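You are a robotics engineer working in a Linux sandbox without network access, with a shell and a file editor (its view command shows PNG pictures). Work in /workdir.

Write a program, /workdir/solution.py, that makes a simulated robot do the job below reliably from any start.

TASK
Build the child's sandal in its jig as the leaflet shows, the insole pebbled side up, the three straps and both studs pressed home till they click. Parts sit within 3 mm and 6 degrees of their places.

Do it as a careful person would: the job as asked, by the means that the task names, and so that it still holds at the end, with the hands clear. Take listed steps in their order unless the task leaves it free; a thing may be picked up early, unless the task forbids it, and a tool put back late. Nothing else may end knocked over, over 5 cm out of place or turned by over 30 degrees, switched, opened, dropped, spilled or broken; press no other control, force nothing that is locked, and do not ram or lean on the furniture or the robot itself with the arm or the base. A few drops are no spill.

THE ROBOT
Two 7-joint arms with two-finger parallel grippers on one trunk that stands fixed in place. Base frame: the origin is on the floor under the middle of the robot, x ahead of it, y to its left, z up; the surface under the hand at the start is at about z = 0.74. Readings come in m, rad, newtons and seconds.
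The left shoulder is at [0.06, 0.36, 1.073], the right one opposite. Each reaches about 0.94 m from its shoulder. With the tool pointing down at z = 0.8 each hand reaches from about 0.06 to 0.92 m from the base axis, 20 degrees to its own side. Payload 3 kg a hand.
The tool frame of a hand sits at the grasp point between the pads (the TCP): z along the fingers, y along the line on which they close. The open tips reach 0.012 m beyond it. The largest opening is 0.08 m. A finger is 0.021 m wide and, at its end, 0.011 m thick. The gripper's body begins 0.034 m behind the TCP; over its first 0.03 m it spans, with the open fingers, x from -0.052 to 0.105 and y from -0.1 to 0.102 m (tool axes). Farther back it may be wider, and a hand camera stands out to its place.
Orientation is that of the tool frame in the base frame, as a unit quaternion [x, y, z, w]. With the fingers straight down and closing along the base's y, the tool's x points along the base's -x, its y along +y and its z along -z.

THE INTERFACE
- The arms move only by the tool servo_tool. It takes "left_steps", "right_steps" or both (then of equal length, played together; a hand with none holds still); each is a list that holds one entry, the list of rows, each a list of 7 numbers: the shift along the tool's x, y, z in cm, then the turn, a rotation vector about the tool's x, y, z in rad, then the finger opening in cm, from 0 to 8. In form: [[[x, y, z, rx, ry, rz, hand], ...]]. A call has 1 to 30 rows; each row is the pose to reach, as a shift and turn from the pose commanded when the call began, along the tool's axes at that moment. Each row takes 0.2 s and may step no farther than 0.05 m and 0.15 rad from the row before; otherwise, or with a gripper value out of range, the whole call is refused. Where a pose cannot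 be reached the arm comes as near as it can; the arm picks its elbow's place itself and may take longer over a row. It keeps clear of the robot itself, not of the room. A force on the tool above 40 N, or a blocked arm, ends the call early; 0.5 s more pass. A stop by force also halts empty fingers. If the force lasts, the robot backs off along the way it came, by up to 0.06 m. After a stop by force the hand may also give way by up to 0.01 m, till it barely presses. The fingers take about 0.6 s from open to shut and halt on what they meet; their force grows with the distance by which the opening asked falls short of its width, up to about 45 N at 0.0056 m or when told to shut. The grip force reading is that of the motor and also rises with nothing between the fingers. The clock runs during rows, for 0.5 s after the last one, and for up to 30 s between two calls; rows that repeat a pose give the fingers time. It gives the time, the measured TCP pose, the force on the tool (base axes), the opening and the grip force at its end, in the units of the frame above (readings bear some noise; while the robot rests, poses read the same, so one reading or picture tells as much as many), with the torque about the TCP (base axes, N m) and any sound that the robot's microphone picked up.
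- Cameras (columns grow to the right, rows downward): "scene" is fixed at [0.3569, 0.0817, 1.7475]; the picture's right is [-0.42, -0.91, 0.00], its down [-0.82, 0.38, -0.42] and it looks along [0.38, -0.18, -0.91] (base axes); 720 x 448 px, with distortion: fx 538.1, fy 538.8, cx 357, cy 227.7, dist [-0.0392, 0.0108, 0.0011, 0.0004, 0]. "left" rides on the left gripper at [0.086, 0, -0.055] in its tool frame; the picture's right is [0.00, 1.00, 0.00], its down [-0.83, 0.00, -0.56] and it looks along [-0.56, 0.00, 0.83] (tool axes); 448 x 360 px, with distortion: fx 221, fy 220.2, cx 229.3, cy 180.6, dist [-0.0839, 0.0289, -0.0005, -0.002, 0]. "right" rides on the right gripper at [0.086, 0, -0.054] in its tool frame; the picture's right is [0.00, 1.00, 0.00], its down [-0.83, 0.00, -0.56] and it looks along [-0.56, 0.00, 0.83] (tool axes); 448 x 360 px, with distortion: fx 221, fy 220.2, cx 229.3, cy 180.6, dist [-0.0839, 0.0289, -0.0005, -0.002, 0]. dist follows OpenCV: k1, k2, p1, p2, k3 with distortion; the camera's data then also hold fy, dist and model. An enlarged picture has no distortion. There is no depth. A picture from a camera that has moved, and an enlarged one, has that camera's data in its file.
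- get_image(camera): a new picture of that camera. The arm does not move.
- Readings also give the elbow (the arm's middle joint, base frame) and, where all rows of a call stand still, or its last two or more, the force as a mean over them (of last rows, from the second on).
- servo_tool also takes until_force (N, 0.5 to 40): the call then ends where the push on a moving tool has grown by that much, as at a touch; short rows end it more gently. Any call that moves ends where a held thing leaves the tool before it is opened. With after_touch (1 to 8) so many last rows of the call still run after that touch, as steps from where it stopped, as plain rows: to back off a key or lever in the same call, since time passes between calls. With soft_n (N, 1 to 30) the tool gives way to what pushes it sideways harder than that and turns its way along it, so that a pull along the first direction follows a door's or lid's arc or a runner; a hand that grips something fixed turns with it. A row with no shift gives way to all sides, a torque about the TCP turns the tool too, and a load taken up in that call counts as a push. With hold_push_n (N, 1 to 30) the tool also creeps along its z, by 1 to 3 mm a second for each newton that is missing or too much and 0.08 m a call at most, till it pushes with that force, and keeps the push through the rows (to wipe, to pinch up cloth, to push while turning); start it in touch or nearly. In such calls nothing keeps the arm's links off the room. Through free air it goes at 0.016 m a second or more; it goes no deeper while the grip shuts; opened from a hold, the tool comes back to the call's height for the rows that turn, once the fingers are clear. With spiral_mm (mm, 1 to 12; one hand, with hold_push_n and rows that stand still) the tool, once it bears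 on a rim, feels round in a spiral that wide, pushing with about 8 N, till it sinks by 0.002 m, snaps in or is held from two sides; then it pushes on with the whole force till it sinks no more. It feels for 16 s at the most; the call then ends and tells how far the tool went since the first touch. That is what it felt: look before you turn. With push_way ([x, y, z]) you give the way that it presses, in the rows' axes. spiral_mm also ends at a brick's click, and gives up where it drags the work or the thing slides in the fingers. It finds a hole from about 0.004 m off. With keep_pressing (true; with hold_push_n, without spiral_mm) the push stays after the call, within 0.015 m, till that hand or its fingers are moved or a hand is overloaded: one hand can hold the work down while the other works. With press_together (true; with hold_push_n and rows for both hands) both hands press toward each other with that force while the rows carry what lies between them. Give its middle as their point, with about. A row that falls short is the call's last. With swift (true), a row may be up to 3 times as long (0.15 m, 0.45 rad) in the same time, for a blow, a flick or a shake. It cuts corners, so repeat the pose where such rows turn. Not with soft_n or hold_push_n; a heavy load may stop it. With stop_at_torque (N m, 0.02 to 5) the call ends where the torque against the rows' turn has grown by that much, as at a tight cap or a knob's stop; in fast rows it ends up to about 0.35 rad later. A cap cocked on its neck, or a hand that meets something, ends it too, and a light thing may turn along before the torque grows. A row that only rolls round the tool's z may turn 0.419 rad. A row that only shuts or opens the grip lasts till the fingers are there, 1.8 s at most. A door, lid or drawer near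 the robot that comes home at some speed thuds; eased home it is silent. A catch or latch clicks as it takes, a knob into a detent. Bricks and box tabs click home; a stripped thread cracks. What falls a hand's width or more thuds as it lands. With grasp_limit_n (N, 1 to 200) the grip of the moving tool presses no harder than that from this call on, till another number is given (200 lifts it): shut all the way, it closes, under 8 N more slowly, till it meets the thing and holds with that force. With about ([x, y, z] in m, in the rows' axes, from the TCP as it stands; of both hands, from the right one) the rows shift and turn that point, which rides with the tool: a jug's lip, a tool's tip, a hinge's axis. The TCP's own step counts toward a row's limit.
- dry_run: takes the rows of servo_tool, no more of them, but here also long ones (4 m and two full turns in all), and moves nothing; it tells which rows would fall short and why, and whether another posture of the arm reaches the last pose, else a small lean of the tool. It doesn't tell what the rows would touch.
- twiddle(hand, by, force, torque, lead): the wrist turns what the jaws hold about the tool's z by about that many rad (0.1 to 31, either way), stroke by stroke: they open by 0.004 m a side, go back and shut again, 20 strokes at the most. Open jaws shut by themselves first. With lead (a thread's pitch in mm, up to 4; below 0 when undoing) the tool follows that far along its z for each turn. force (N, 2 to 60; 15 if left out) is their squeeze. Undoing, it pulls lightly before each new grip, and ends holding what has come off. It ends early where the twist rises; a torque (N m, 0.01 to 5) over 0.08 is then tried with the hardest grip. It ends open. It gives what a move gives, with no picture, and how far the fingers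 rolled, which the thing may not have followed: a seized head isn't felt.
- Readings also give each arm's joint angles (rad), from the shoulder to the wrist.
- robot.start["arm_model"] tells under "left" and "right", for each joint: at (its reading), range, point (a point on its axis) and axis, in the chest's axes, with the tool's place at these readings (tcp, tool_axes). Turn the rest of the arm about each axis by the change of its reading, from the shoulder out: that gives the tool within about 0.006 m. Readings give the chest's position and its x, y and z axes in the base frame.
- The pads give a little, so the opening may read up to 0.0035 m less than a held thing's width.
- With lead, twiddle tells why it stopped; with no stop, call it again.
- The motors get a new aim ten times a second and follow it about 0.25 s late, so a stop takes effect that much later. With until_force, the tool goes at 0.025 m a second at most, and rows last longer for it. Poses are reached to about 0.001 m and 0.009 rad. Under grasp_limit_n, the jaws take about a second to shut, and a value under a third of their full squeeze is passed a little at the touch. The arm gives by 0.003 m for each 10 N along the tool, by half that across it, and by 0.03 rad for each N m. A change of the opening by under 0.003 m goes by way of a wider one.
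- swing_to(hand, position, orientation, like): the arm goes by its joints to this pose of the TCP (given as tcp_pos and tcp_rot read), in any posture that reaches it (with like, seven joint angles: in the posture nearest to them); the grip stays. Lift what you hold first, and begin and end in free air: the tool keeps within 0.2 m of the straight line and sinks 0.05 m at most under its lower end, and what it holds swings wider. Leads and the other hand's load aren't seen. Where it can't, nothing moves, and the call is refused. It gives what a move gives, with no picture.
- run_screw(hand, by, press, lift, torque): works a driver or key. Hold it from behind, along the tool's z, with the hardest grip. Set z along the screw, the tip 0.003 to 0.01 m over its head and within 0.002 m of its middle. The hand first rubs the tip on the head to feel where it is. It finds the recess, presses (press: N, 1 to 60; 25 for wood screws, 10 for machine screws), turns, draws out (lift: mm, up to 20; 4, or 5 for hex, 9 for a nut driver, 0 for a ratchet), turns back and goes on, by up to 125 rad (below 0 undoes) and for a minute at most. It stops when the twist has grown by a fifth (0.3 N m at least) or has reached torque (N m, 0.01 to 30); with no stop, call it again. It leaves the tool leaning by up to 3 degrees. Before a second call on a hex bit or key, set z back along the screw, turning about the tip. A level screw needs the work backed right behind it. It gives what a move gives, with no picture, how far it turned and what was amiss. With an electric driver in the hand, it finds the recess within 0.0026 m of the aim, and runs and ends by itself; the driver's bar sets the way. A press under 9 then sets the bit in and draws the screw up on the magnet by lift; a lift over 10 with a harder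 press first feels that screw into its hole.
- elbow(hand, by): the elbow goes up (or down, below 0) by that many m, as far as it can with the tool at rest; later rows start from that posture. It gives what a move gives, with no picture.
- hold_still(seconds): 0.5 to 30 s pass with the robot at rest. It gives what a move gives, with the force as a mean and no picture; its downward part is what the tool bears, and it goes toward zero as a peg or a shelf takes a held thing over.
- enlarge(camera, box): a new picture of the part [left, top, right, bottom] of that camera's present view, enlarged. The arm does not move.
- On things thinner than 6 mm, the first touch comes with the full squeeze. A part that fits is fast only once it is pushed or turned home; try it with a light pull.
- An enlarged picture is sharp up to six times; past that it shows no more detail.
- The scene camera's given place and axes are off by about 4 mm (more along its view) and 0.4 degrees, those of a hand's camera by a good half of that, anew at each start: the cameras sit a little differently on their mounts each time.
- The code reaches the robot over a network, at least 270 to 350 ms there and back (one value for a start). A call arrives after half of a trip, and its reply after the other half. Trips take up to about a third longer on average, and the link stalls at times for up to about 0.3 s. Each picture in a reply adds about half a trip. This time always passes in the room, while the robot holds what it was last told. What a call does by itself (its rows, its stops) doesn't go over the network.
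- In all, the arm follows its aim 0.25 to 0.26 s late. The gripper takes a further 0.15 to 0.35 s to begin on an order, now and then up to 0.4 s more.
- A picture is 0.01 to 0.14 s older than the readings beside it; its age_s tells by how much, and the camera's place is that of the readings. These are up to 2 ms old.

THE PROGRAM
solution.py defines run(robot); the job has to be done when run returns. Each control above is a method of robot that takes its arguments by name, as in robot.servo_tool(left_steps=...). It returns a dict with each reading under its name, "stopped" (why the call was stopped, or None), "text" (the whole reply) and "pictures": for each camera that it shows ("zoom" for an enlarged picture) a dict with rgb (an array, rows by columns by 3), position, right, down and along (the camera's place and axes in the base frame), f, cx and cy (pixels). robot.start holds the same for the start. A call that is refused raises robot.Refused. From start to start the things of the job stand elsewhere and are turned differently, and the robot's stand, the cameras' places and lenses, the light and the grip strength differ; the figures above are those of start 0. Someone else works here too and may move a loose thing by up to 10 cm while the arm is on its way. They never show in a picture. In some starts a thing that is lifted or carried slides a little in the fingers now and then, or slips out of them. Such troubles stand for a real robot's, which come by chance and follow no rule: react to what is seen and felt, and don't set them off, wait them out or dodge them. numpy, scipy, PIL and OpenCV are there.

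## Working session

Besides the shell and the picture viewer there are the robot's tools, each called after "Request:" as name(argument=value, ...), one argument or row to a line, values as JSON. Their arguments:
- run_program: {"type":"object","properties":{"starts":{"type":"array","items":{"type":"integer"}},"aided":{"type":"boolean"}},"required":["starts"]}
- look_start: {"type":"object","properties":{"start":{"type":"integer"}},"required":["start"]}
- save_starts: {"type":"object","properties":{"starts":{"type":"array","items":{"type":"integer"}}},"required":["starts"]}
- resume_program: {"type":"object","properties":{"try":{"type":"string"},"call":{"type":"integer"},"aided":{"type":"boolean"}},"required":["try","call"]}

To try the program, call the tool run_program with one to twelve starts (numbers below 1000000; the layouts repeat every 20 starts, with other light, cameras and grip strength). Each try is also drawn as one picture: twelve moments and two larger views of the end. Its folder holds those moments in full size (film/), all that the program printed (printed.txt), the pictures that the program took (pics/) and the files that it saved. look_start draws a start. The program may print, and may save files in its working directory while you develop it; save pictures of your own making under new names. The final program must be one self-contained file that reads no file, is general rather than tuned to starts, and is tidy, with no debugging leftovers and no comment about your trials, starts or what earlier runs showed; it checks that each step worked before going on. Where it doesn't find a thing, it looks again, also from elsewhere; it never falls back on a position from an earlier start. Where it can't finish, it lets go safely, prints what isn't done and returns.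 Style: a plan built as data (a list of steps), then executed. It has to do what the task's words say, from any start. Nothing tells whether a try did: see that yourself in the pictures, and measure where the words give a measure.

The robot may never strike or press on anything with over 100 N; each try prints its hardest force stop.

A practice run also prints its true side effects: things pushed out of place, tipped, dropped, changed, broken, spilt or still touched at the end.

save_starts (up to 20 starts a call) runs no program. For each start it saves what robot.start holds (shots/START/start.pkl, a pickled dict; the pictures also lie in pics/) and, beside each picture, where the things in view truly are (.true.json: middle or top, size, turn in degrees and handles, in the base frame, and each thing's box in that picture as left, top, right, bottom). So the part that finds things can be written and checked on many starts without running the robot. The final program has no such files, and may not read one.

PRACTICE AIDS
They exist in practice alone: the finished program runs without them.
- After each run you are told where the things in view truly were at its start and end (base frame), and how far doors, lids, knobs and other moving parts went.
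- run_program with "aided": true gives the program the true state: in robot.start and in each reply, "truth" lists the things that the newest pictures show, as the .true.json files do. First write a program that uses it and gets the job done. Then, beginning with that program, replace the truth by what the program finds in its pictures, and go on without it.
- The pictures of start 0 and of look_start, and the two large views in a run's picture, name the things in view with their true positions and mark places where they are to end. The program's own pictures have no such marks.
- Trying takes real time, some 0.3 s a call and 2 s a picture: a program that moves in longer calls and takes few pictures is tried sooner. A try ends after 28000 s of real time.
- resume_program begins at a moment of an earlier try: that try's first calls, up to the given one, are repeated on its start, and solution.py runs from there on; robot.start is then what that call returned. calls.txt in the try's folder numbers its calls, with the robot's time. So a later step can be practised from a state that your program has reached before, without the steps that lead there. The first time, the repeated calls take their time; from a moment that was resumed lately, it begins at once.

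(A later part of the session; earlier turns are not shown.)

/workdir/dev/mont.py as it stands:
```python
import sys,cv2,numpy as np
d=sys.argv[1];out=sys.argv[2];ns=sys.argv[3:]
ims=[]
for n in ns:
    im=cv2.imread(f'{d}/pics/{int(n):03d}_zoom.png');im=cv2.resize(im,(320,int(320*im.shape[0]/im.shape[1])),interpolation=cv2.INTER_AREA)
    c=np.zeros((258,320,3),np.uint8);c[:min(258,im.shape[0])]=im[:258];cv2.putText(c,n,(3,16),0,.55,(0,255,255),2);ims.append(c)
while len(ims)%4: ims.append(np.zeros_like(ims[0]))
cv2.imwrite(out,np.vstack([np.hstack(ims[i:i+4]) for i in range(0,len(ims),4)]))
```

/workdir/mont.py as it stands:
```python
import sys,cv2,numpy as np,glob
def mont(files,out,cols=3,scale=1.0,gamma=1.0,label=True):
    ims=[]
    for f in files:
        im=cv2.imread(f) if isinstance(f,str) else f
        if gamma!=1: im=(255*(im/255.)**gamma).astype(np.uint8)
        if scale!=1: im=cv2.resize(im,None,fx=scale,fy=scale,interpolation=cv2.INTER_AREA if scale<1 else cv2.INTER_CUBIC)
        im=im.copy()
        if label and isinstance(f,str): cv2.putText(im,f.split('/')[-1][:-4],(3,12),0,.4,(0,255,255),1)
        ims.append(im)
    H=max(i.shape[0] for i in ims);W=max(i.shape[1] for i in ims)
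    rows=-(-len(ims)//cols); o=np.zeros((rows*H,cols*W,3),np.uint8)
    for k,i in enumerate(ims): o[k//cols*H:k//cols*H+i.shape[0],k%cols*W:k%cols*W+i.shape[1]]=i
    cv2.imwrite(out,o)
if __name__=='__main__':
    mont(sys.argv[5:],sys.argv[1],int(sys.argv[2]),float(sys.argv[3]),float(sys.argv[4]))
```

View /workdir/runs/054_start140/film.png

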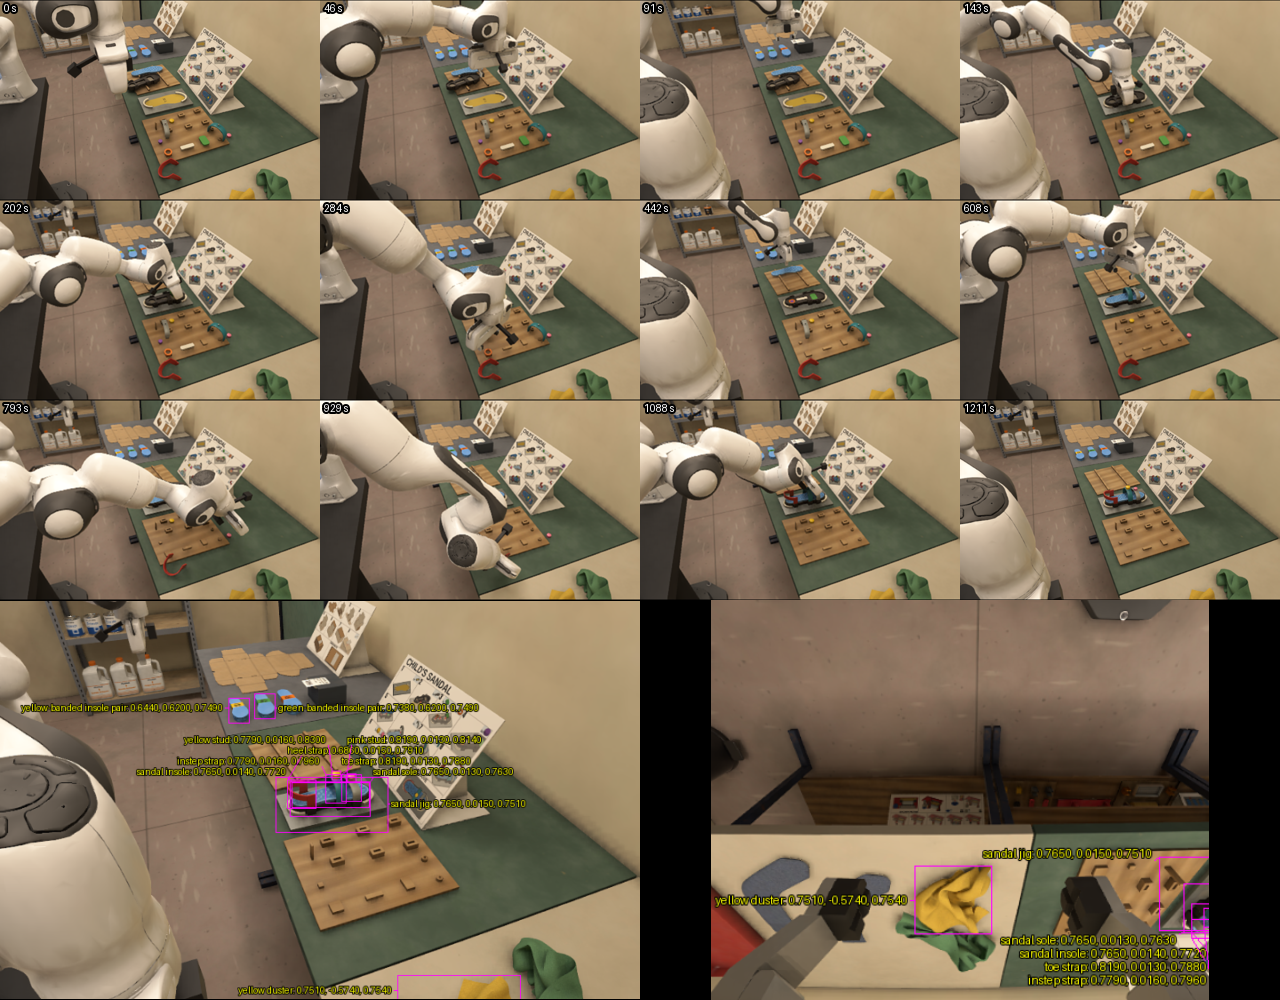

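Request:
run_program(
  starts=[141,143,144,145,147,148,149,150,151,162],
)

```text
start 141: the program ran to its end; ended at 847 s after 478 calls; force stops 0; side effects: none; picture: runs/055_start141/film.png
truly, at the start (base frame, m): sandal jig middle [0.665, -0.035, 0.751], turned -90.0 degrees; sandal sole middle [0.654, 0.162, 0.769], turned 83.0 degrees; heel ring middle [0.56, -0.345, 0.76], turned -90.0 degrees; heel core middle [0.55, -0.285, 0.76], turned -90.0 degrees; shank middle [0.64, -0.345, 0.76], turned -90.0 degrees; ball cushion middle [0.717, -0.34, 0.76], turned -90.0 degrees; sandal insole middle [0.69, 0.261, 0.762], turned -96.0 degrees; toe strap middle [0.64, -0.271, 0.774], turned -9.0 degrees; instep strap middle [0.626, -0.166, 0.782], turned 51.0 degrees; heel strap middle [0.641, -0.435, 0.752], turned 4.0 degrees; pink stud middle [0.525, -0.181, 0.754], turned -95.0 degrees; yellow stud middle [0.882, -0.323, 0.746], turned 118.0 degrees; strap board middle [0.665, -0.255, 0.766], turned -90.0 degrees; sole board middle [0.683, 0.197, 0.749], turned -96.0 degrees; yellow duster middle [0.65, -0.624, 0.754]; green buffing cloth middle [0.815, -0.632, 0.762]
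truly, at the end (base frame, m): sandal jig middle [0.665, -0.035, 0.751], turned -90.0 degrees; sandal sole middle [0.665, -0.036, 0.763], turned -90.0 degrees; ball cushion middle [0.71, -0.036, 0.764], turned -90.0 degrees; sandal insole middle [0.666, -0.036, 0.772], turned -90.0 degrees; toe strap middle [0.719, -0.036, 0.788], turned -90.0 degrees; instep strap middle [0.679, -0.034, 0.796], turned 91.0 degrees; heel strap middle [0.586, -0.035, 0.791], turned -90.0 degrees; pink stud middle [0.719, -0.036, 0.814], turned 109.0 degrees; yellow stud middle [0.679, -0.034, 0.83], turned 157.0 degrees; yellow-banded insole pair middle [0.544, 0.569, 0.749], turned -177.0 degrees; green-banded insole pair middle [0.638, 0.57, 0.749], turned 178.0 degrees; yellow duster middle [0.65, -0.624, 0.754]; orange-banded insole pair middle [0.732, 0.569, 0.749], turned -178.0 degrees
truly, parts that move: sample box right inner wall turns from 90 (shut) to 0 (open) degrees: 0 at the start, 0 to 0 on the way, 0 at the end
The sandal is built.

start 143: the program ran to its end; ended at 898 s after 507 calls; force stops 0; side effects: none; picture: runs/055_start143/film.png
truly, at the start (base frame, m): sandal jig middle [0.615, 0.015, 0.751], turned -90.0 degrees; sandal sole middle [0.605, 0.184, 0.769], turned -88.0 degrees; heel ring middle [0.51, -0.295, 0.76], turned -90.0 degrees; heel core middle [0.5, -0.235, 0.76], turned -90.0 degrees; shank middle [0.59, -0.295, 0.76], turned -90.0 degrees; ball cushion middle [0.667, -0.29, 0.76], turned -90.0 degrees; sandal insole middle [0.601, 0.309, 0.762], turned -88.0 degrees; toe strap middle [0.614, -0.375, 0.766], turned 148.0 degrees; instep strap middle [0.908, -0.324, 0.774], turned 149.0 degrees; heel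 strap middle [0.602, -0.186, 0.76], turned -11.0 degrees; pink stud middle [0.695, -0.383, 0.746], turned 144.0 degrees; yellow stud middle [0.498, -0.394, 0.746], turned -137.0 degrees; strap board middle [0.615, -0.205, 0.766], turned -90.0 degrees; sole board middle [0.603, 0.245, 0.749], turned -88.0 degrees; yellow duster middle [0.601, -0.574, 0.754]
truly, at the end (base frame, m): sandal jig middle [0.615, 0.015, 0.751], turned -90.0 degrees; sandal sole middle [0.615, 0.014, 0.763], turned -90.0 degrees; sandal insole middle [0.615, 0.014, 0.772], turned -90.0 degrees; toe strap middle [0.669, 0.014, 0.788], turned 90.0 degrees; instep strap middle [0.629, 0.016, 0.796], turned -90.0 degrees; heel strap middle [0.536, 0.015, 0.791], turned -90.0 degrees; pink stud middle [0.669, 0.014, 0.814], turned 106.0 degrees; yellow stud middle [0.629, 0.016, 0.83], turned 47.0 degrees; yellow-banded insole pair middle [0.494, 0.62, 0.749], turned -177.0 degrees; yellow duster middle [0.601, -0.574, 0.754]; green-banded insole pair middle [0.588, 0.62, 0.749], turned 178.0 degrees; orange-banded insole pair middle [0.682, 0.62, 0.749], turned -178.0 degrees; sample label middle [0.783, 0.605, 0.815], turned -90.0 degrees
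insole: the insole has slid too far in the fingers; looking again.
The sandal is built.

start 144: the program ran to its end; ended at 823 s after 470 calls; force stops 0; side effects: none; picture: runs/055_start144/film.png
truly, at the start (base frame, m): sandal jig middle [0.665, 0.015, 0.751], turned -90.0 degrees; sandal sole middle [0.685, 0.179, 0.769], turned -91.0 degrees; heel ring middle [0.56, -0.295, 0.76], turned -90.0 degrees; heel core middle [0.55, -0.235, 0.76], turned -90.0 degrees; shank middle [0.64, -0.295, 0.76], turned -90.0 degrees; ball cushion middle [0.717, -0.29, 0.76], turned -90.0 degrees; sandal insole middle [0.688, 0.304, 0.762], turned -91.0 degrees; toe strap middle [0.922, -0.291, 0.766], turned 156.0 degrees; instep strap middle [0.689, -0.221, 0.782], turned 28.0 degrees; heel strap middle [0.581, -0.132, 0.778], turned -46.0 degrees; pink stud middle [0.521, -0.38, 0.746], turned 104.0 degrees; yellow stud middle [0.648, -0.349, 0.746], turned 119.0 degrees; sole board middle [0.686, 0.239, 0.749], turned -91.0 degrees; strap board middle [0.665, -0.205, 0.766], turned -90.0 degrees; yellow duster middle [0.651, -0.574, 0.754]; sandal leaflet middle [0.943, 0.032, 0.873], turned -88.0 degrees
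truly, at the end (base frame, m): sandal jig middle [0.665, 0.015, 0.751], turned -90.0 degrees; sandal sole middle [0.664, 0.014, 0.763], turned -90.0 degrees; sandal insole middle [0.664, 0.014, 0.772], turned -90.0 degrees; toe strap middle [0.718, 0.014, 0.788], turned 90.0 degrees; instep strap middle [0.678, 0.017, 0.796], turned 90.0 degrees; heel strap middle [0.585, 0.016, 0.791], turned -90.0 degrees; pink stud middle [0.718, 0.014, 0.814], turned -169.0 degrees; yellow stud middle [0.678, 0.017, 0.83], turned -161.0 degrees; yellow-banded insole pair middle [0.544, 0.62, 0.749], turned -177.0 degrees; yellow duster middle [0.651, -0.574, 0.754]; green-banded insole pair middle [0.638, 0.62, 0.749], turned 178.0 degrees; orange-banded insole pair middle [0.732, 0.62, 0.749], turned -178.0 degrees
The sandal is built.

start 145: the program ran to its end; ended at 769 s after 442 calls; force stops 0; side effects: none; picture: runs/055_start145/film.png
truly, at the start (base frame, m): sandal jig middle [0.615, 0.115, 0.751], turned -90.0 degrees; sandal sole middle [0.615, 0.274, 0.769], turned -90.0 degrees; heel ring middle [0.51, -0.195, 0.76], turned -90.0 degrees; heel core middle [0.5, -0.135, 0.76], turned -90.0 degrees; shank middle [0.59, -0.195, 0.76], turned -90.0 degrees; ball cushion middle [0.667, -0.19, 0.76], turned -90.0 degrees; sandal insole middle [0.615, 0.399, 0.762], turned -90.0 degrees; toe strap middle [0.861, -0.179, 0.766], turned 167.0 degrees; instep strap middle [0.85, -0.234, 0.774], turned 6.0 degrees; heel strap middle [0.583, -0.255, 0.755], turned -147.0 degrees; pink stud middle [0.629, -0.049, 0.754], turned 88.0 degrees; yellow stud middle [0.782, 0.032, 0.746], turned -168.0 degrees; strap board middle [0.615, -0.105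, 0.766], turned -90.0 degrees; sole board middle [0.615, 0.335, 0.749], turned -90.0 degrees; yellow duster middle [0.6, -0.474, 0.754]
truly, at the end (base frame, m): sandal jig middle [0.615, 0.115, 0.751], turned -90.0 degrees; sandal sole middle [0.615, 0.115, 0.763], turned -90.0 degrees; sandal insole middle [0.614, 0.115, 0.772], turned -90.0 degrees; toe strap middle [0.669, 0.115, 0.788], turned -90.0 degrees; instep strap middle [0.629, 0.117, 0.796], turned 90.0 degrees; heel strap middle [0.536, 0.116, 0.791], turned -90.0 degrees; pink stud middle [0.669, 0.115, 0.814], turned -149.0 degrees; yellow stud middle [0.629, 0.117, 0.83], turned 9.0 degrees; yellow-banded insole pair middle [0.494, 0.719, 0.749], turned -177.0 degrees; yellow duster middle [0.6, -0.474, 0.754]; green-banded insole pair middle [0.588, 0.72, 0.749], turned 178.0 degrees; sole board middle [0.615, 0.335, 0.749], turned -90.0 degrees; orange-banded insole pair middle [0.682, 0.719, 0.749], turned -178.0 degrees
The sandal is built.

start 147: the program ran to its end; ended at 1063 s after 581 calls; force stops 0; side effects: none; picture: runs/055_start147/film.png
truly, at the start (base frame, m): sandal jig middle [0.665, 0.065, 0.751], turned -90.0 degrees; sandal sole middle [0.671, 0.23, 0.769], turned -84.0 degrees; heel ring middle [0.571, -0.247, 0.76], turned -87.0 degrees; heel core middle [0.558, -0.188, 0.76], turned -87.0 degrees; shank middle [0.651, -0.243, 0.76], turned -87.0 degrees; ball cushion middle [0.728, -0.235, 0.76], turned -87.0 degrees; sandal insole middle [0.659, 0.354, 0.762], turned -84.0 degrees; toe strap middle [0.806, -0.212, 0.774], turned -115.0 degrees; instep strap middle [0.502, 0.081, 0.774], turned -76.0 degrees; heel strap middle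 [0.71, -0.148, 0.76], turned 81.0 degrees; pink stud middle [0.683, -0.034, 0.754], turned -71.0 degrees; yellow stud middle [0.869, -0.284, 0.746], turned -58.0 degrees; strap board middle [0.672, -0.152, 0.766], turned -87.0 degrees; sole board middle [0.665, 0.29, 0.749], turned -84.0 degrees; yellow duster middle [0.651, -0.524, 0.754]; green buffing cloth middle [0.815, -0.532, 0.762]
truly, at the end (base frame, m): sandal jig middle [0.665, 0.065, 0.751], turned -90.0 degrees; sandal sole middle [0.665, 0.065, 0.763], turned -90.0 degrees; sandal insole middle [0.665, 0.065, 0.772], turned -89.0 degrees; toe strap middle [0.719, 0.065, 0.788], turned -90.0 degrees; instep strap middle [0.679, 0.068, 0.796], turned -90.0 degrees; heel strap middle [0.586, 0.066, 0.791], turned -89.0 degrees; pink stud middle [0.719, 0.065, 0.814], turned 63.0 degrees; yellow stud middle [0.679, 0.068, 0.83], turned -48.0 degrees; yellow-banded insole pair middle [0.544, 0.67, 0.749], turned -177.0 degrees; yellow duster middle [0.651, -0.524, 0.754]; green-banded insole pair middle [0.638, 0.67, 0.749], turned 178.0 degrees; orange-banded insole pair middle [0.732, 0.67, 0.749], turned -178.0 degrees
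core: the left hand was stopped (stopped (left hand): the held thing left the tool; the commanded pose is now the measured one); looking again.
pink stud: the fingers did not close on the pink stud; looking again.
The sandal is built.

start 148: the program ran to its end; ended at 839 s after 484 calls; force stops 0; side effects: none; picture: runs/055_start148/film.png
truly, at the start (base frame, m): sandal jig middle [0.565, -0.035, 0.751], turned -90.0 degrees; sandal sole middle [0.565, 0.124, 0.769], turned -90.0 degrees; heel ring middle [0.46, -0.345, 0.76], turned -90.0 degrees; heel core middle [0.45, -0.285, 0.76], turned -90.0 degrees; shank middle [0.54, -0.345, 0.76], turned -90.0 degrees; ball cushion middle [0.617, -0.34, 0.76], turned -90.0 degrees; sandal insole middle [0.565, 0.249, 0.762], turned -90.0 degrees; toe strap middle [0.535, -0.434, 0.766], turned 77.0 degrees; instep strap middle [0.593, -0.276, 0.782], turned -3.0 degrees; heel strap middle [0.877, -0.306, 0.752], turned 55.0 degrees; pink stud middle [0.635, -0.399, 0.746], turned -171.0 degrees; yellow stud middle [0.473, -0.418, 0.746], turned -104.0 degrees; sole board middle [0.565, 0.185, 0.749], turned -90.0 degrees; strap board middle [0.565, -0.255, 0.766], turned -90.0 degrees; sandal leaflet middle [0.851, 0.001, 0.873], turned -91.0 degrees; yellow duster middle [0.551, -0.624, 0.754]
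truly, at the end (base frame, m): sandal jig middle [0.565, -0.035, 0.751], turned -90.0 degrees; sandal sole middle [0.564, -0.035, 0.763], turned -90.0 degrees; sandal insole middle [0.564, -0.035, 0.772], turned -90.0 degrees; toe strap middle [0.618, -0.036, 0.788], turned 90.0 degrees; instep strap middle [0.578, -0.033, 0.796], turned -90.0 degrees; heel strap middle [0.485, -0.034, 0.791], turned -90.0 degrees; pink stud middle [0.618, -0.036, 0.814], turned 100.0 degrees; yellow stud middle [0.578, -0.033, 0.83], turned 173.0 degrees; yellow-banded insole pair middle [0.444, 0.57, 0.749], turned -177.0 degrees; green-banded insole pair middle [0.538, 0.57, 0.749], turned 178.0 degrees; yellow duster middle [0.551, -0.624, 0.754]; orange-banded insole pair middle [0.632, 0.57, 0.749], turned -178.0 degrees; sample box right inner wall middle [0.539, 0.753, 0.741], turned to 0.0 degrees (shut 90.0, open 0.0); sample label middle [0.733, 0.555, 0.815], turned -90.0 degrees; sample box right front ear middle [0.448, 0.847, 0.741], turned to -0.0 degrees (shut 90.0, open 0.0); sample box right outer wall middle [0.539, 0.832, 0.741], turned to -0.0 degrees (shut 90.0, open 0.0)
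truly, parts that move: sample box right inner wall turns from 90 (shut) to 0 (open) degrees: 0 at the start, 0 to 0 on the way, 0 at the end; sample box right front ear turns from 90 (shut) to 0 (open) degrees: -0 at the start, -0 to -0 on the way, -0 at the end; sample box right outer wall turns from 90 (shut) to 0 (open) degrees: -0 at the start, -0 to -0 on the way, -0 at the end
The sandal is built.

start 149: the program ran to its end; ended at 848 s after 471 calls; force stops 0; side effects: none; picture: runs/055_start149/film.png
truly, at the start (base frame, m): sandal jig middle [0.715, -0.085, 0.751], turned -90.0 degrees; sandal sole middle [0.741, 0.098, 0.769], turned -95.0 degrees; heel ring middle [0.61, -0.395, 0.76], turned -90.0 degrees; heel core middle [0.6, -0.335, 0.76], turned -90.0 degrees; shank middle [0.69, -0.395, 0.76], turned -90.0 degrees; ball cushion middle [0.767, -0.39, 0.76], turned -90.0 degrees; sandal insole middle [0.675, 0.208, 0.762], turned -86.0 degrees; toe strap middle [0.722, -0.199, 0.774], turned 17.0 degrees; instep strap middle [0.744, -0.279, 0.782], turned -139.0 degrees; heel strap middle [0.614, -0.215, 0.766], turned 95.0 degrees; pink stud middle [0.634, -0.459, 0.746], turned -151.0 degrees; yellow stud middle [0.809, -0.32, 0.754], turned -5.0 degrees; sole board middle [0.679, 0.144, 0.749], turned -86.0 degrees; strap board middle [0.715, -0.305, 0.766], turned -90.0 degrees
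truly, at the end (base frame, m): sandal jig middle [0.715, -0.085, 0.751], turned -90.0 degrees; sandal sole middle [0.714, -0.085, 0.763], turned -90.0 degrees; sandal insole middle [0.714, -0.085, 0.772], turned -89.0 degrees; toe strap middle [0.768, -0.085, 0.788], turned 90.0 degrees; instep strap middle [0.728, -0.083, 0.796], turned -90.0 degrees; heel strap middle [0.635, -0.084, 0.791], turned -90.0 degrees; pink stud middle [0.768, -0.085, 0.814], turned -65.0 degrees; yellow stud middle [0.728, -0.083, 0.83], turned -97.0 degrees; yellow-banded insole pair middle [0.594, 0.519, 0.749], turned -177.0 degrees; green-banded insole pair middle [0.688, 0.52, 0.749], turned 178.0 degrees; yellow duster middle [0.7, -0.674, 0.754]
instep strap: the right hand was stopped (stopped (right hand): the held thing left the tool; the commanded pose is now the measured one); looking again.
The sandal is built.

start 150: the program ran to its end; ended at 807 s after 453 calls; force stops 0; side effects: none; picture: runs/055_start150/film.png
truly, at the start (base frame, m): sandal jig middle [0.665, 0.115, 0.751], turned -90.0 degrees; sandal sole middle [0.633, 0.285, 0.769], turned -96.0 degrees; heel ring middle [0.567, -0.187, 0.76], turned -91.0 degrees; heel core middle [0.558, -0.127, 0.76], turned -91.0 degrees; shank middle [0.647, -0.189, 0.76], turned -91.0 degrees; ball cushion middle [0.724, -0.186, 0.76], turned -91.0 degrees; sandal insole middle [0.645, 0.409, 0.762], turned -96.0 degrees; toe strap middle [0.874, -0.282, 0.766], turned -1.0 degrees; instep strap middle [0.854, -0.233, 0.774], turned 8.0 degrees; heel strap middle [0.636, -0.07, 0.766], turned -67.0 degrees; pink stud middle [0.636, -0.276, 0.746], turned -122.0 degrees; yellow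 stud middle [0.825, 0.062, 0.746], turned 90.0 degrees; strap board middle [0.673, -0.1, 0.766], turned -91.0 degrees; sole board middle [0.639, 0.345, 0.749], turned -96.0 degrees; yellow duster middle [0.651, -0.474, 0.754]
truly, at the end (base frame, m): sandal jig middle [0.665, 0.115, 0.751], turned -90.0 degrees; sandal sole middle [0.664, 0.115, 0.763], turned -89.0 degrees; sandal insole middle [0.664, 0.115, 0.772], turned -89.0 degrees; toe strap middle [0.718, 0.116, 0.788], turned -90.0 degrees; instep strap middle [0.678, 0.118, 0.796], turned 91.0 degrees; heel strap middle [0.585, 0.116, 0.791], turned -90.0 degrees; pink stud middle [0.718, 0.116, 0.814], turned 86.0 degrees; yellow stud middle [0.678, 0.118, 0.83], turned 113.0 degrees; yellow-banded insole pair middle [0.544, 0.72, 0.749], turned -177.0 degrees; yellow duster middle [0.651, -0.474, 0.754]; green-banded insole pair middle [0.638, 0.72, 0.749], turned 178.0 degrees; sole board middle [0.639, 0.345, 0.749], turned -96.0 degrees
The sandal is built.

start 151: the program ran to its end; ended at 833 s after 450 calls; force stops 0; side effects: none; picture: runs/055_start151/film.png
truly, at the start (base frame, m): sandal jig middle [0.715, 0.065, 0.751], turned -90.0 degrees; sandal sole middle [0.686, 0.224, 0.769], turned 90.0 degrees; heel ring middle [0.61, -0.245, 0.76], turned -90.0 degrees; heel core middle [0.6, -0.185, 0.76], turned -90.0 degrees; shank middle [0.69, -0.245, 0.76], turned -90.0 degrees; ball cushion middle [0.767, -0.24, 0.76], turned -90.0 degrees; sandal insole middle [0.732, 0.35, 0.762], turned -93.0 degrees; toe strap middle [0.86, -0.339, 0.766], turned -31.0 degrees; instep strap middle [0.71, -0.141, 0.782], turned -68.0 degrees; heel strap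 middle [0.637, -0.065, 0.763], turned 146.0 degrees; pink stud middle [0.804, -0.05, 0.754], turned 136.0 degrees; yellow stud middle [0.725, -0.31, 0.746], turned 111.0 degrees; strap board middle [0.715, -0.155, 0.766], turned -90.0 degrees; sole board middle [0.729, 0.285, 0.749], turned -93.0 degrees; yellow-banded insole pair middle [0.594, 0.67, 0.749], turned -177.0 degrees
truly, at the end (base frame, m): sandal jig middle [0.715, 0.065, 0.751], turned -90.0 degrees; sandal sole middle [0.714, 0.064, 0.763], turned -90.0 degrees; sandal insole middle [0.715, 0.064, 0.772], turned -90.0 degrees; toe strap middle [0.768, 0.063, 0.788], turned 90.0 degrees; instep strap middle [0.728, 0.066, 0.796], turned -90.0 degrees; heel strap middle [0.635, 0.065, 0.791], turned -90.0 degrees; pink stud middle [0.768, 0.063, 0.814], turned -160.0 degrees; yellow stud middle [0.728, 0.066, 0.83], turned -94.0 degrees; yellow-banded insole pair middle [0.594, 0.67, 0.749], turned -177.0 degrees; yellow duster middle [0.701, -0.524, 0.754]; green-banded insole pair middle [0.688, 0.67, 0.749], turned 178.0 degrees
The sandal is built.

start 162: the program ran to its end; ended at 759 s after 440 calls; force stops 0; side effects: none; picture: runs/055_start162/film.png
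truly, at the start (base frame, m): sandal jig middle [0.665, 0.015, 0.751], turned -90.0 degrees; sandal sole middle [0.702, 0.18, 0.769], turned -86.0 degrees; heel ring middle [0.56, -0.295, 0.76], turned -90.0 degrees; heel core middle [0.55, -0.235, 0.76], turned -90.0 degrees; shank middle [0.64, -0.295, 0.76], turned -90.0 degrees; ball cushion middle [0.717, -0.29, 0.76], turned -90.0 degrees; sandal insole middle [0.693, 0.304, 0.762], turned -86.0 degrees; toe strap middle [0.492, -0.248, 0.766], turned -93.0 degrees; instep strap middle [0.629, -0.388, 0.774], turned -15.0 degrees; heel strap middle [0.586, -0.155, 0.779], turned -90.0 degrees; pink stud middle [0.707, -0.228, 0.754], turned -151.0 degrees; yellow stud middle [0.788, -0.362, 0.746], turned 105.0 degrees; strap board middle [0.665, -0.205, 0.766], turned -90.0 degrees; sole board middle [0.698, 0.24, 0.749], turned -86.0 degrees
truly, at the end (base frame, m): sandal jig middle [0.665, 0.015, 0.751], turned -90.0 degrees; sandal sole middle [0.664, 0.014, 0.763], turned -90.0 degrees; sandal insole middle [0.665, 0.015, 0.772], turned -90.0 degrees; toe strap middle [0.718, 0.015, 0.788], turned -90.0 degrees; instep strap middle [0.678, 0.017, 0.796], turned -90.0 degrees; heel strap middle [0.585, 0.016, 0.791], turned -90.0 degrees; pink stud middle [0.718, 0.015, 0.814], turned -98.0 degrees; yellow stud middle [0.678, 0.017, 0.83], turned -18.0 degrees; yellow-banded insole pair middle [0.544, 0.62, 0.749], turned -177.0 degrees; green-banded insole pair middle [0.638, 0.62, 0.749], turned 178.0 degrees; yellow duster middle [0.651, -0.574, 0.754]; orange-banded insole pair middle [0.732, 0.62, 0.749], turned -178.0 degrees
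The sandal is built.
```

```bash
cd /workdir && timeout 120 python3 dev/chk.py 055 && ls -la pics/chk_a.png pics/chk_b.png && md5sum solution.py && grep -nE "truth|open\(|pickle|imwrite|imread|np\.save|np\.load|TODO|debug|start [0-9]+|run [0-9]+" solution.py | head; tail -45 solution.py
```

```text
055_start141 [(292, 340, np.float64(0.231)), (294, 340, np.float64(0.232)), (522, 340, np.float64(0.231)), (525, 339, np.float64(0.231))]
055_start143 [(250, 340, np.float64(0.231)), (252, 339, np.float64(0.231)), (555, 340, np.float64(0.231)), (557, 340, np.float64(0.231))]
055_start144 [(252, 342, np.float64(0.231)), (254, 340, np.float64(0.231)), (516, 342, np.float64(0.232)), (519, 340, np.float64(0.231))]
055_start145 [(249, 340, np.float64(0.231)), (252, 340, np.float64(0.231)), (486, 342, np.float64(0.231)), (488, 340, np.float64(0.231))]
055_start147 [(318, 340, np.float64(0.231)), (320, 340, np.float64(0.231)), (632, 340, np.float64(0.231)), (634, 340, np.float64(0.231))]
055_start148 [(248, 340, np.float64(0.231)), (250, 339, np.float64(0.23)), (530, 340, np.float64(0.231)), (532, 340, np.float64(0.232))]
055_start149 [(254, 342, np.float64(0.231)), (256, 340, np.float64(0.231)), (513, 340, np.float64(0.23)), (515, 340, np.float64(0.231))]
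055_start150 [(253, 342, np.float64(0.231)), (255, 339, np.float64(0.23)), (498, 342, np.float64(0.232)), (500, 340, np.float64(0.23))]
055_start151 [(249, 340, np.float64(0.231)), (252, 340, np.float64(0.231)), (495, 342, np.float64(0.232)), (497, 340, np.float64(0.231))]
055_start162 [(252, 340, np.float64(0.231)), (254, 340, np.float64(0.231)), (485, 340, np.float64(0.232)), (487, 340, np.float64(0.231))]
-rw-r--r-- 1 agent agent 4476843 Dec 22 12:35 pics/chk_a.png
-rw-r--r-- 1 agent agent 4644954 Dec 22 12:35 pics/chk_b.png
2aa8513c421e830bb25e13db6b023a6b  solution.py
                return actions[type(step)](step)
            except (Trouble, ValueError) as trouble:
                if not rounds_left:
                    raise Trouble(trouble) from trouble
                print(f"Starting the step over, because {trouble}.")
                self.make_safe()


# ---------------------------------------------------------------- the job

POCKET = Seat(entry=BED - POCKET_FLOOR, proud=15)
SOCKET = Seat(entry=TAB, lead_in=3.5, clicks=True)
POST = Seat(entry=7, lead_in=2, clicks=True)

PLAN = [
    Looking(Bench.find_jig),
    Looking(Bench.survey),
    Fitting("sole", "jig", shift(), Seat(entry=10, lead_in=4)),
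    Fitting("cushion", "sole", shift(*POCKETS["cushion"], POCKET_FLOOR), POCKET),
    Fitting("shank", "sole", shift(*POCKETS["shank"], POCKET_FLOOR), POCKET),
    Fitting("ring", "sole", shift(*POCKETS["ring"], POCKET_FLOOR), POCKET),
    Fitting("core", "ring", shift(), POCKET),
    Check(("cushion", "shank", "ring", "core")),
    Fitting("insole", "sole", shift(z=BED), Seat(entry=RIM - BED, proud=3)),
    Fitting("toe strap", "sole", shift(*SOCKETS["toe strap"], RIM), SOCKET),
    Fitting("instep strap", "sole", shift(*SOCKETS["instep strap"], RIM), SOCKET),
    Fitting("heel strap", "sole", shift(*SOCKETS["heel strap"], RIM), SOCKET),
    Fitting("pink stud", "toe strap", shift(z=POST_FOOT["toe strap"]), POST),
    Fitting("yellow stud", "instep strap", shift(z=POST_FOOT["instep strap"]), POST),
    Check(("sole", "insole", "toe strap", "instep strap", "heel strap",
           "pink stud", "yellow stud")),
]


def run(robot):
    builder = Builder(robot)
    try:
        for step in PLAN:
            builder.carry_out(step)
        print("The sandal is built.")
    except Trouble as trouble:
        missing = [step.part for step in PLAN
                   if isinstance(step, Fitting) and step.part not in builder.done]
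        print(f"Stopped, because {trouble}. Not done: {', '.join(missing) or 'the last check'}.")
    builder.withdraw()
```

View /workdir/pics/chk_a.png

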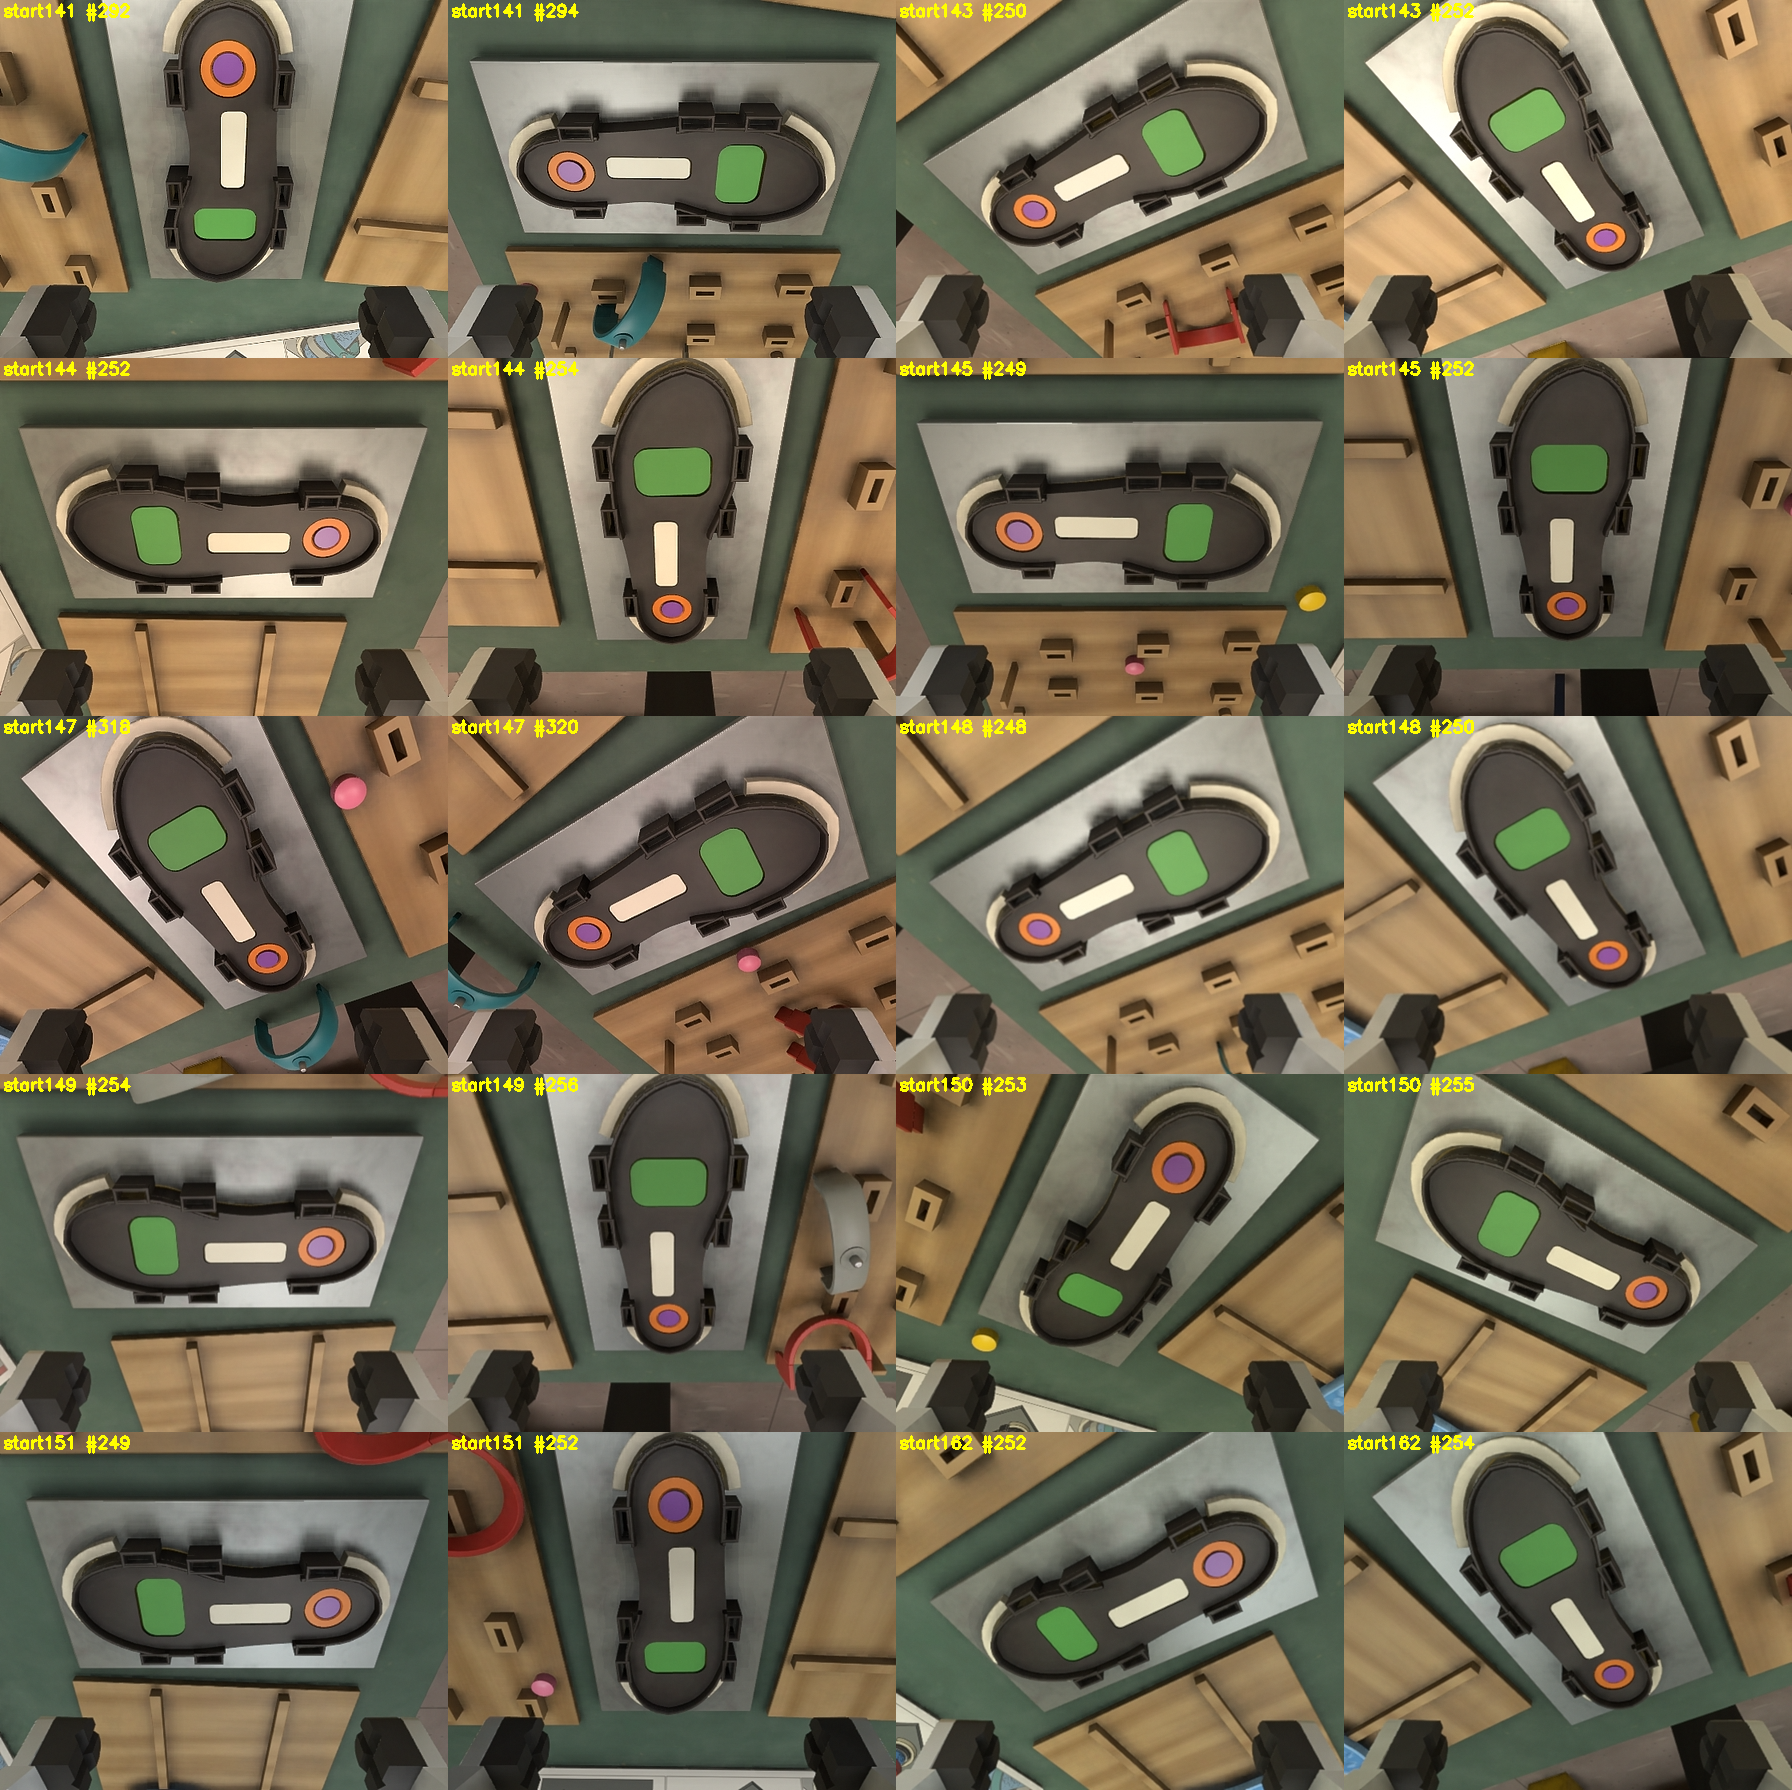

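View /workdir/pics/chk_b.png

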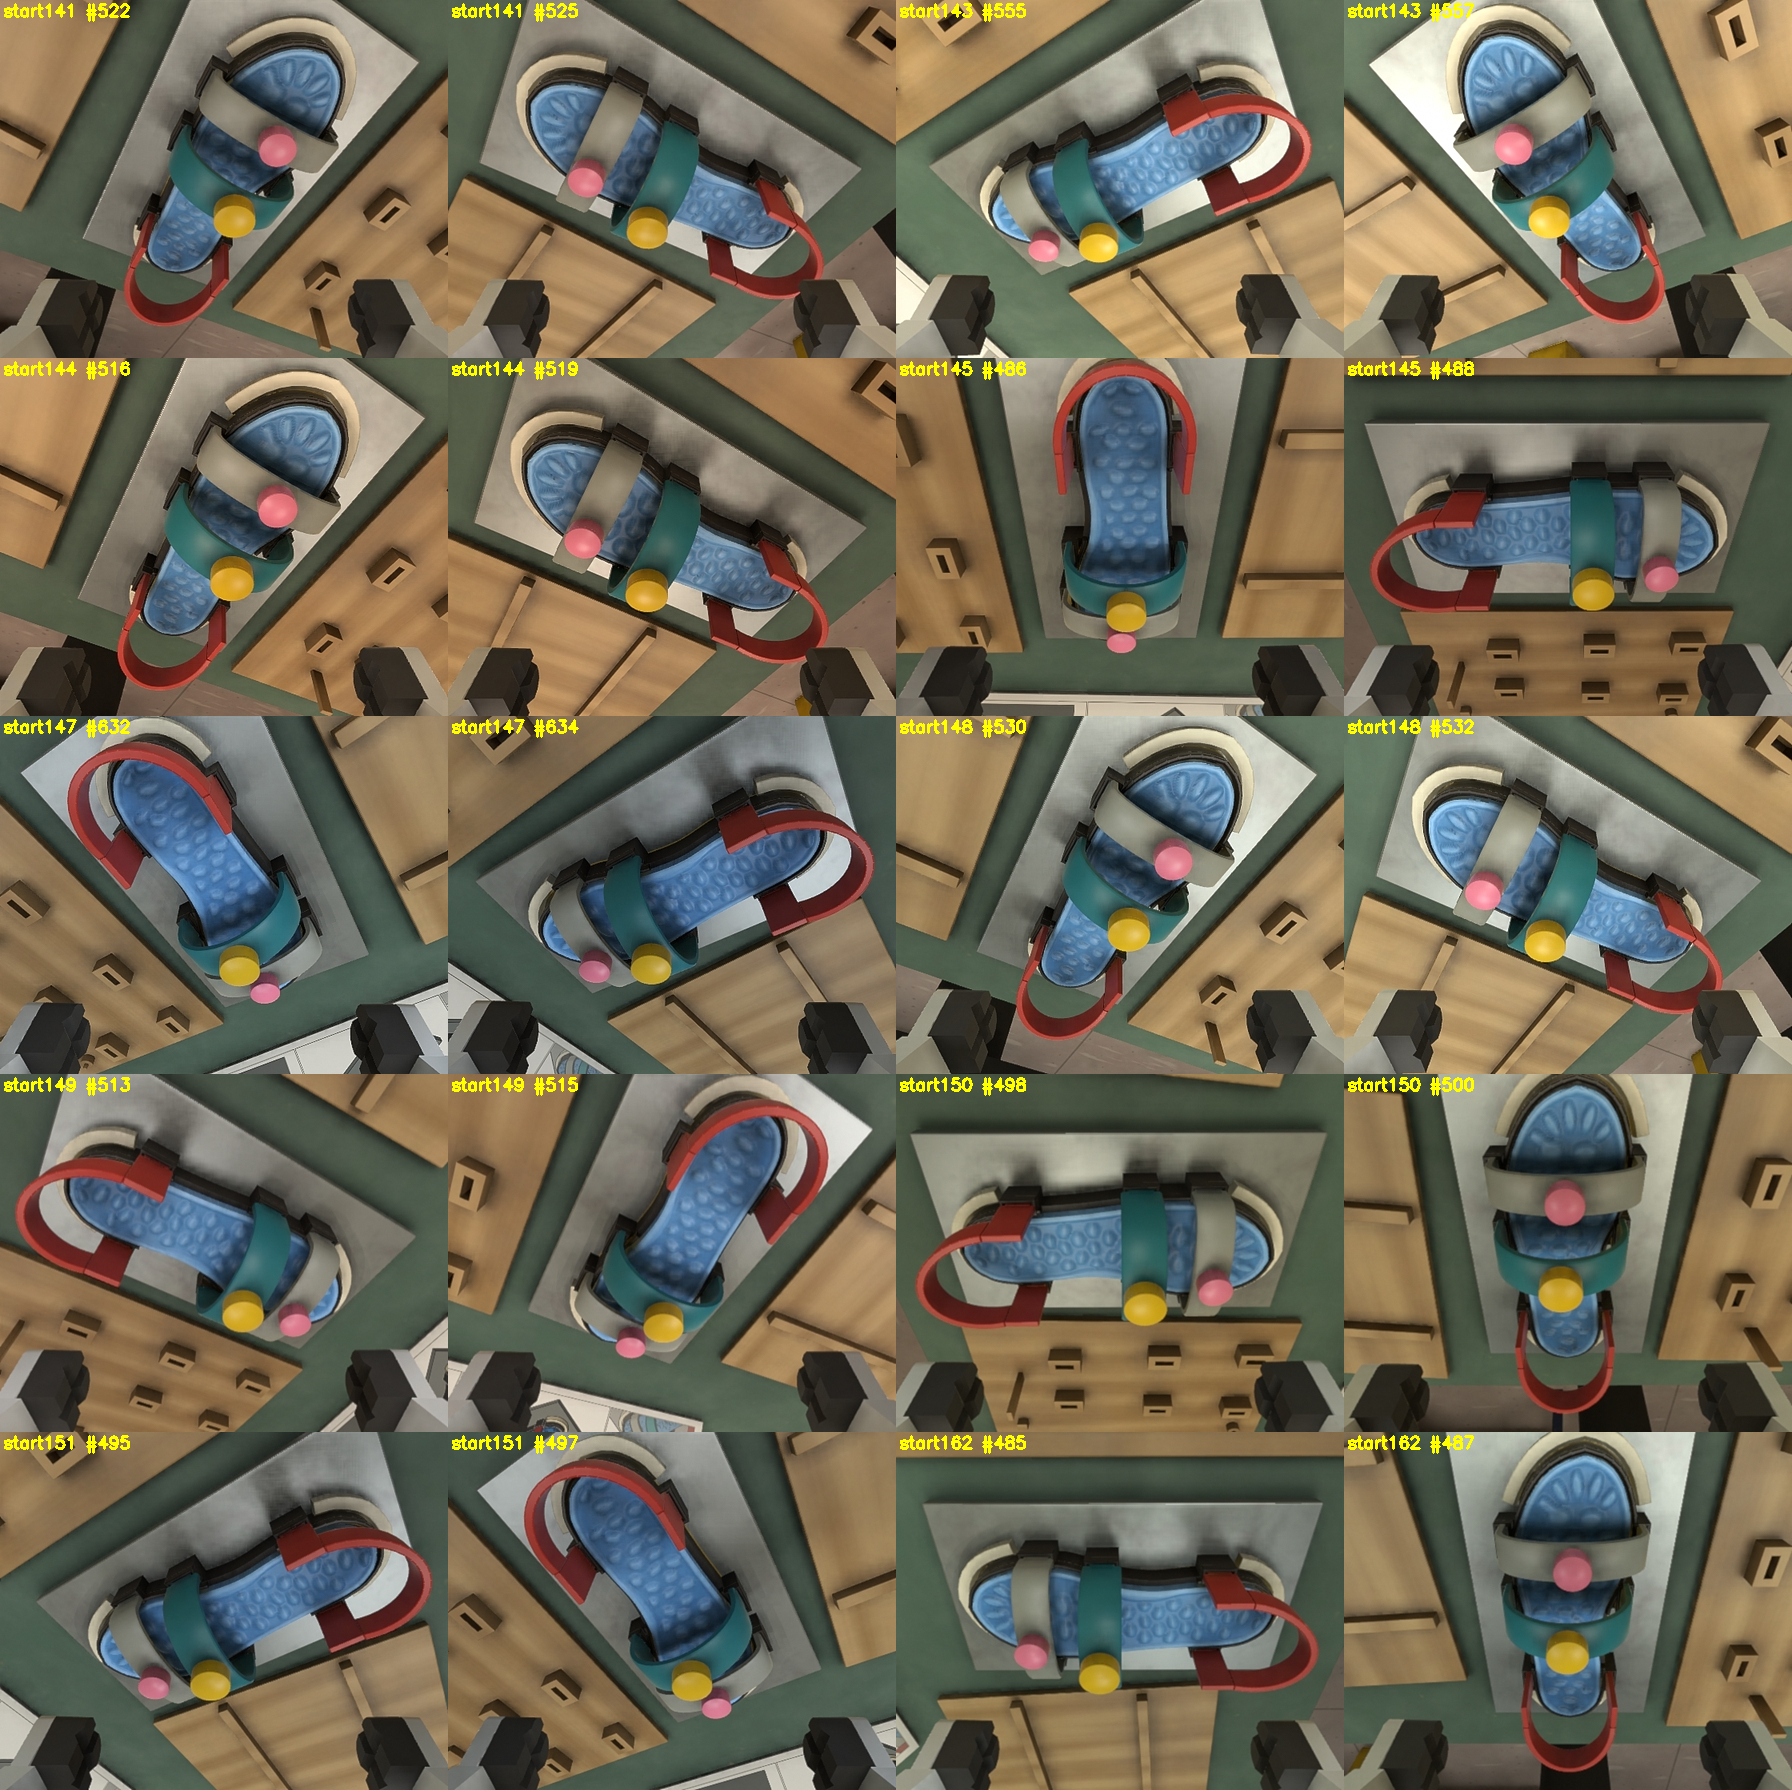

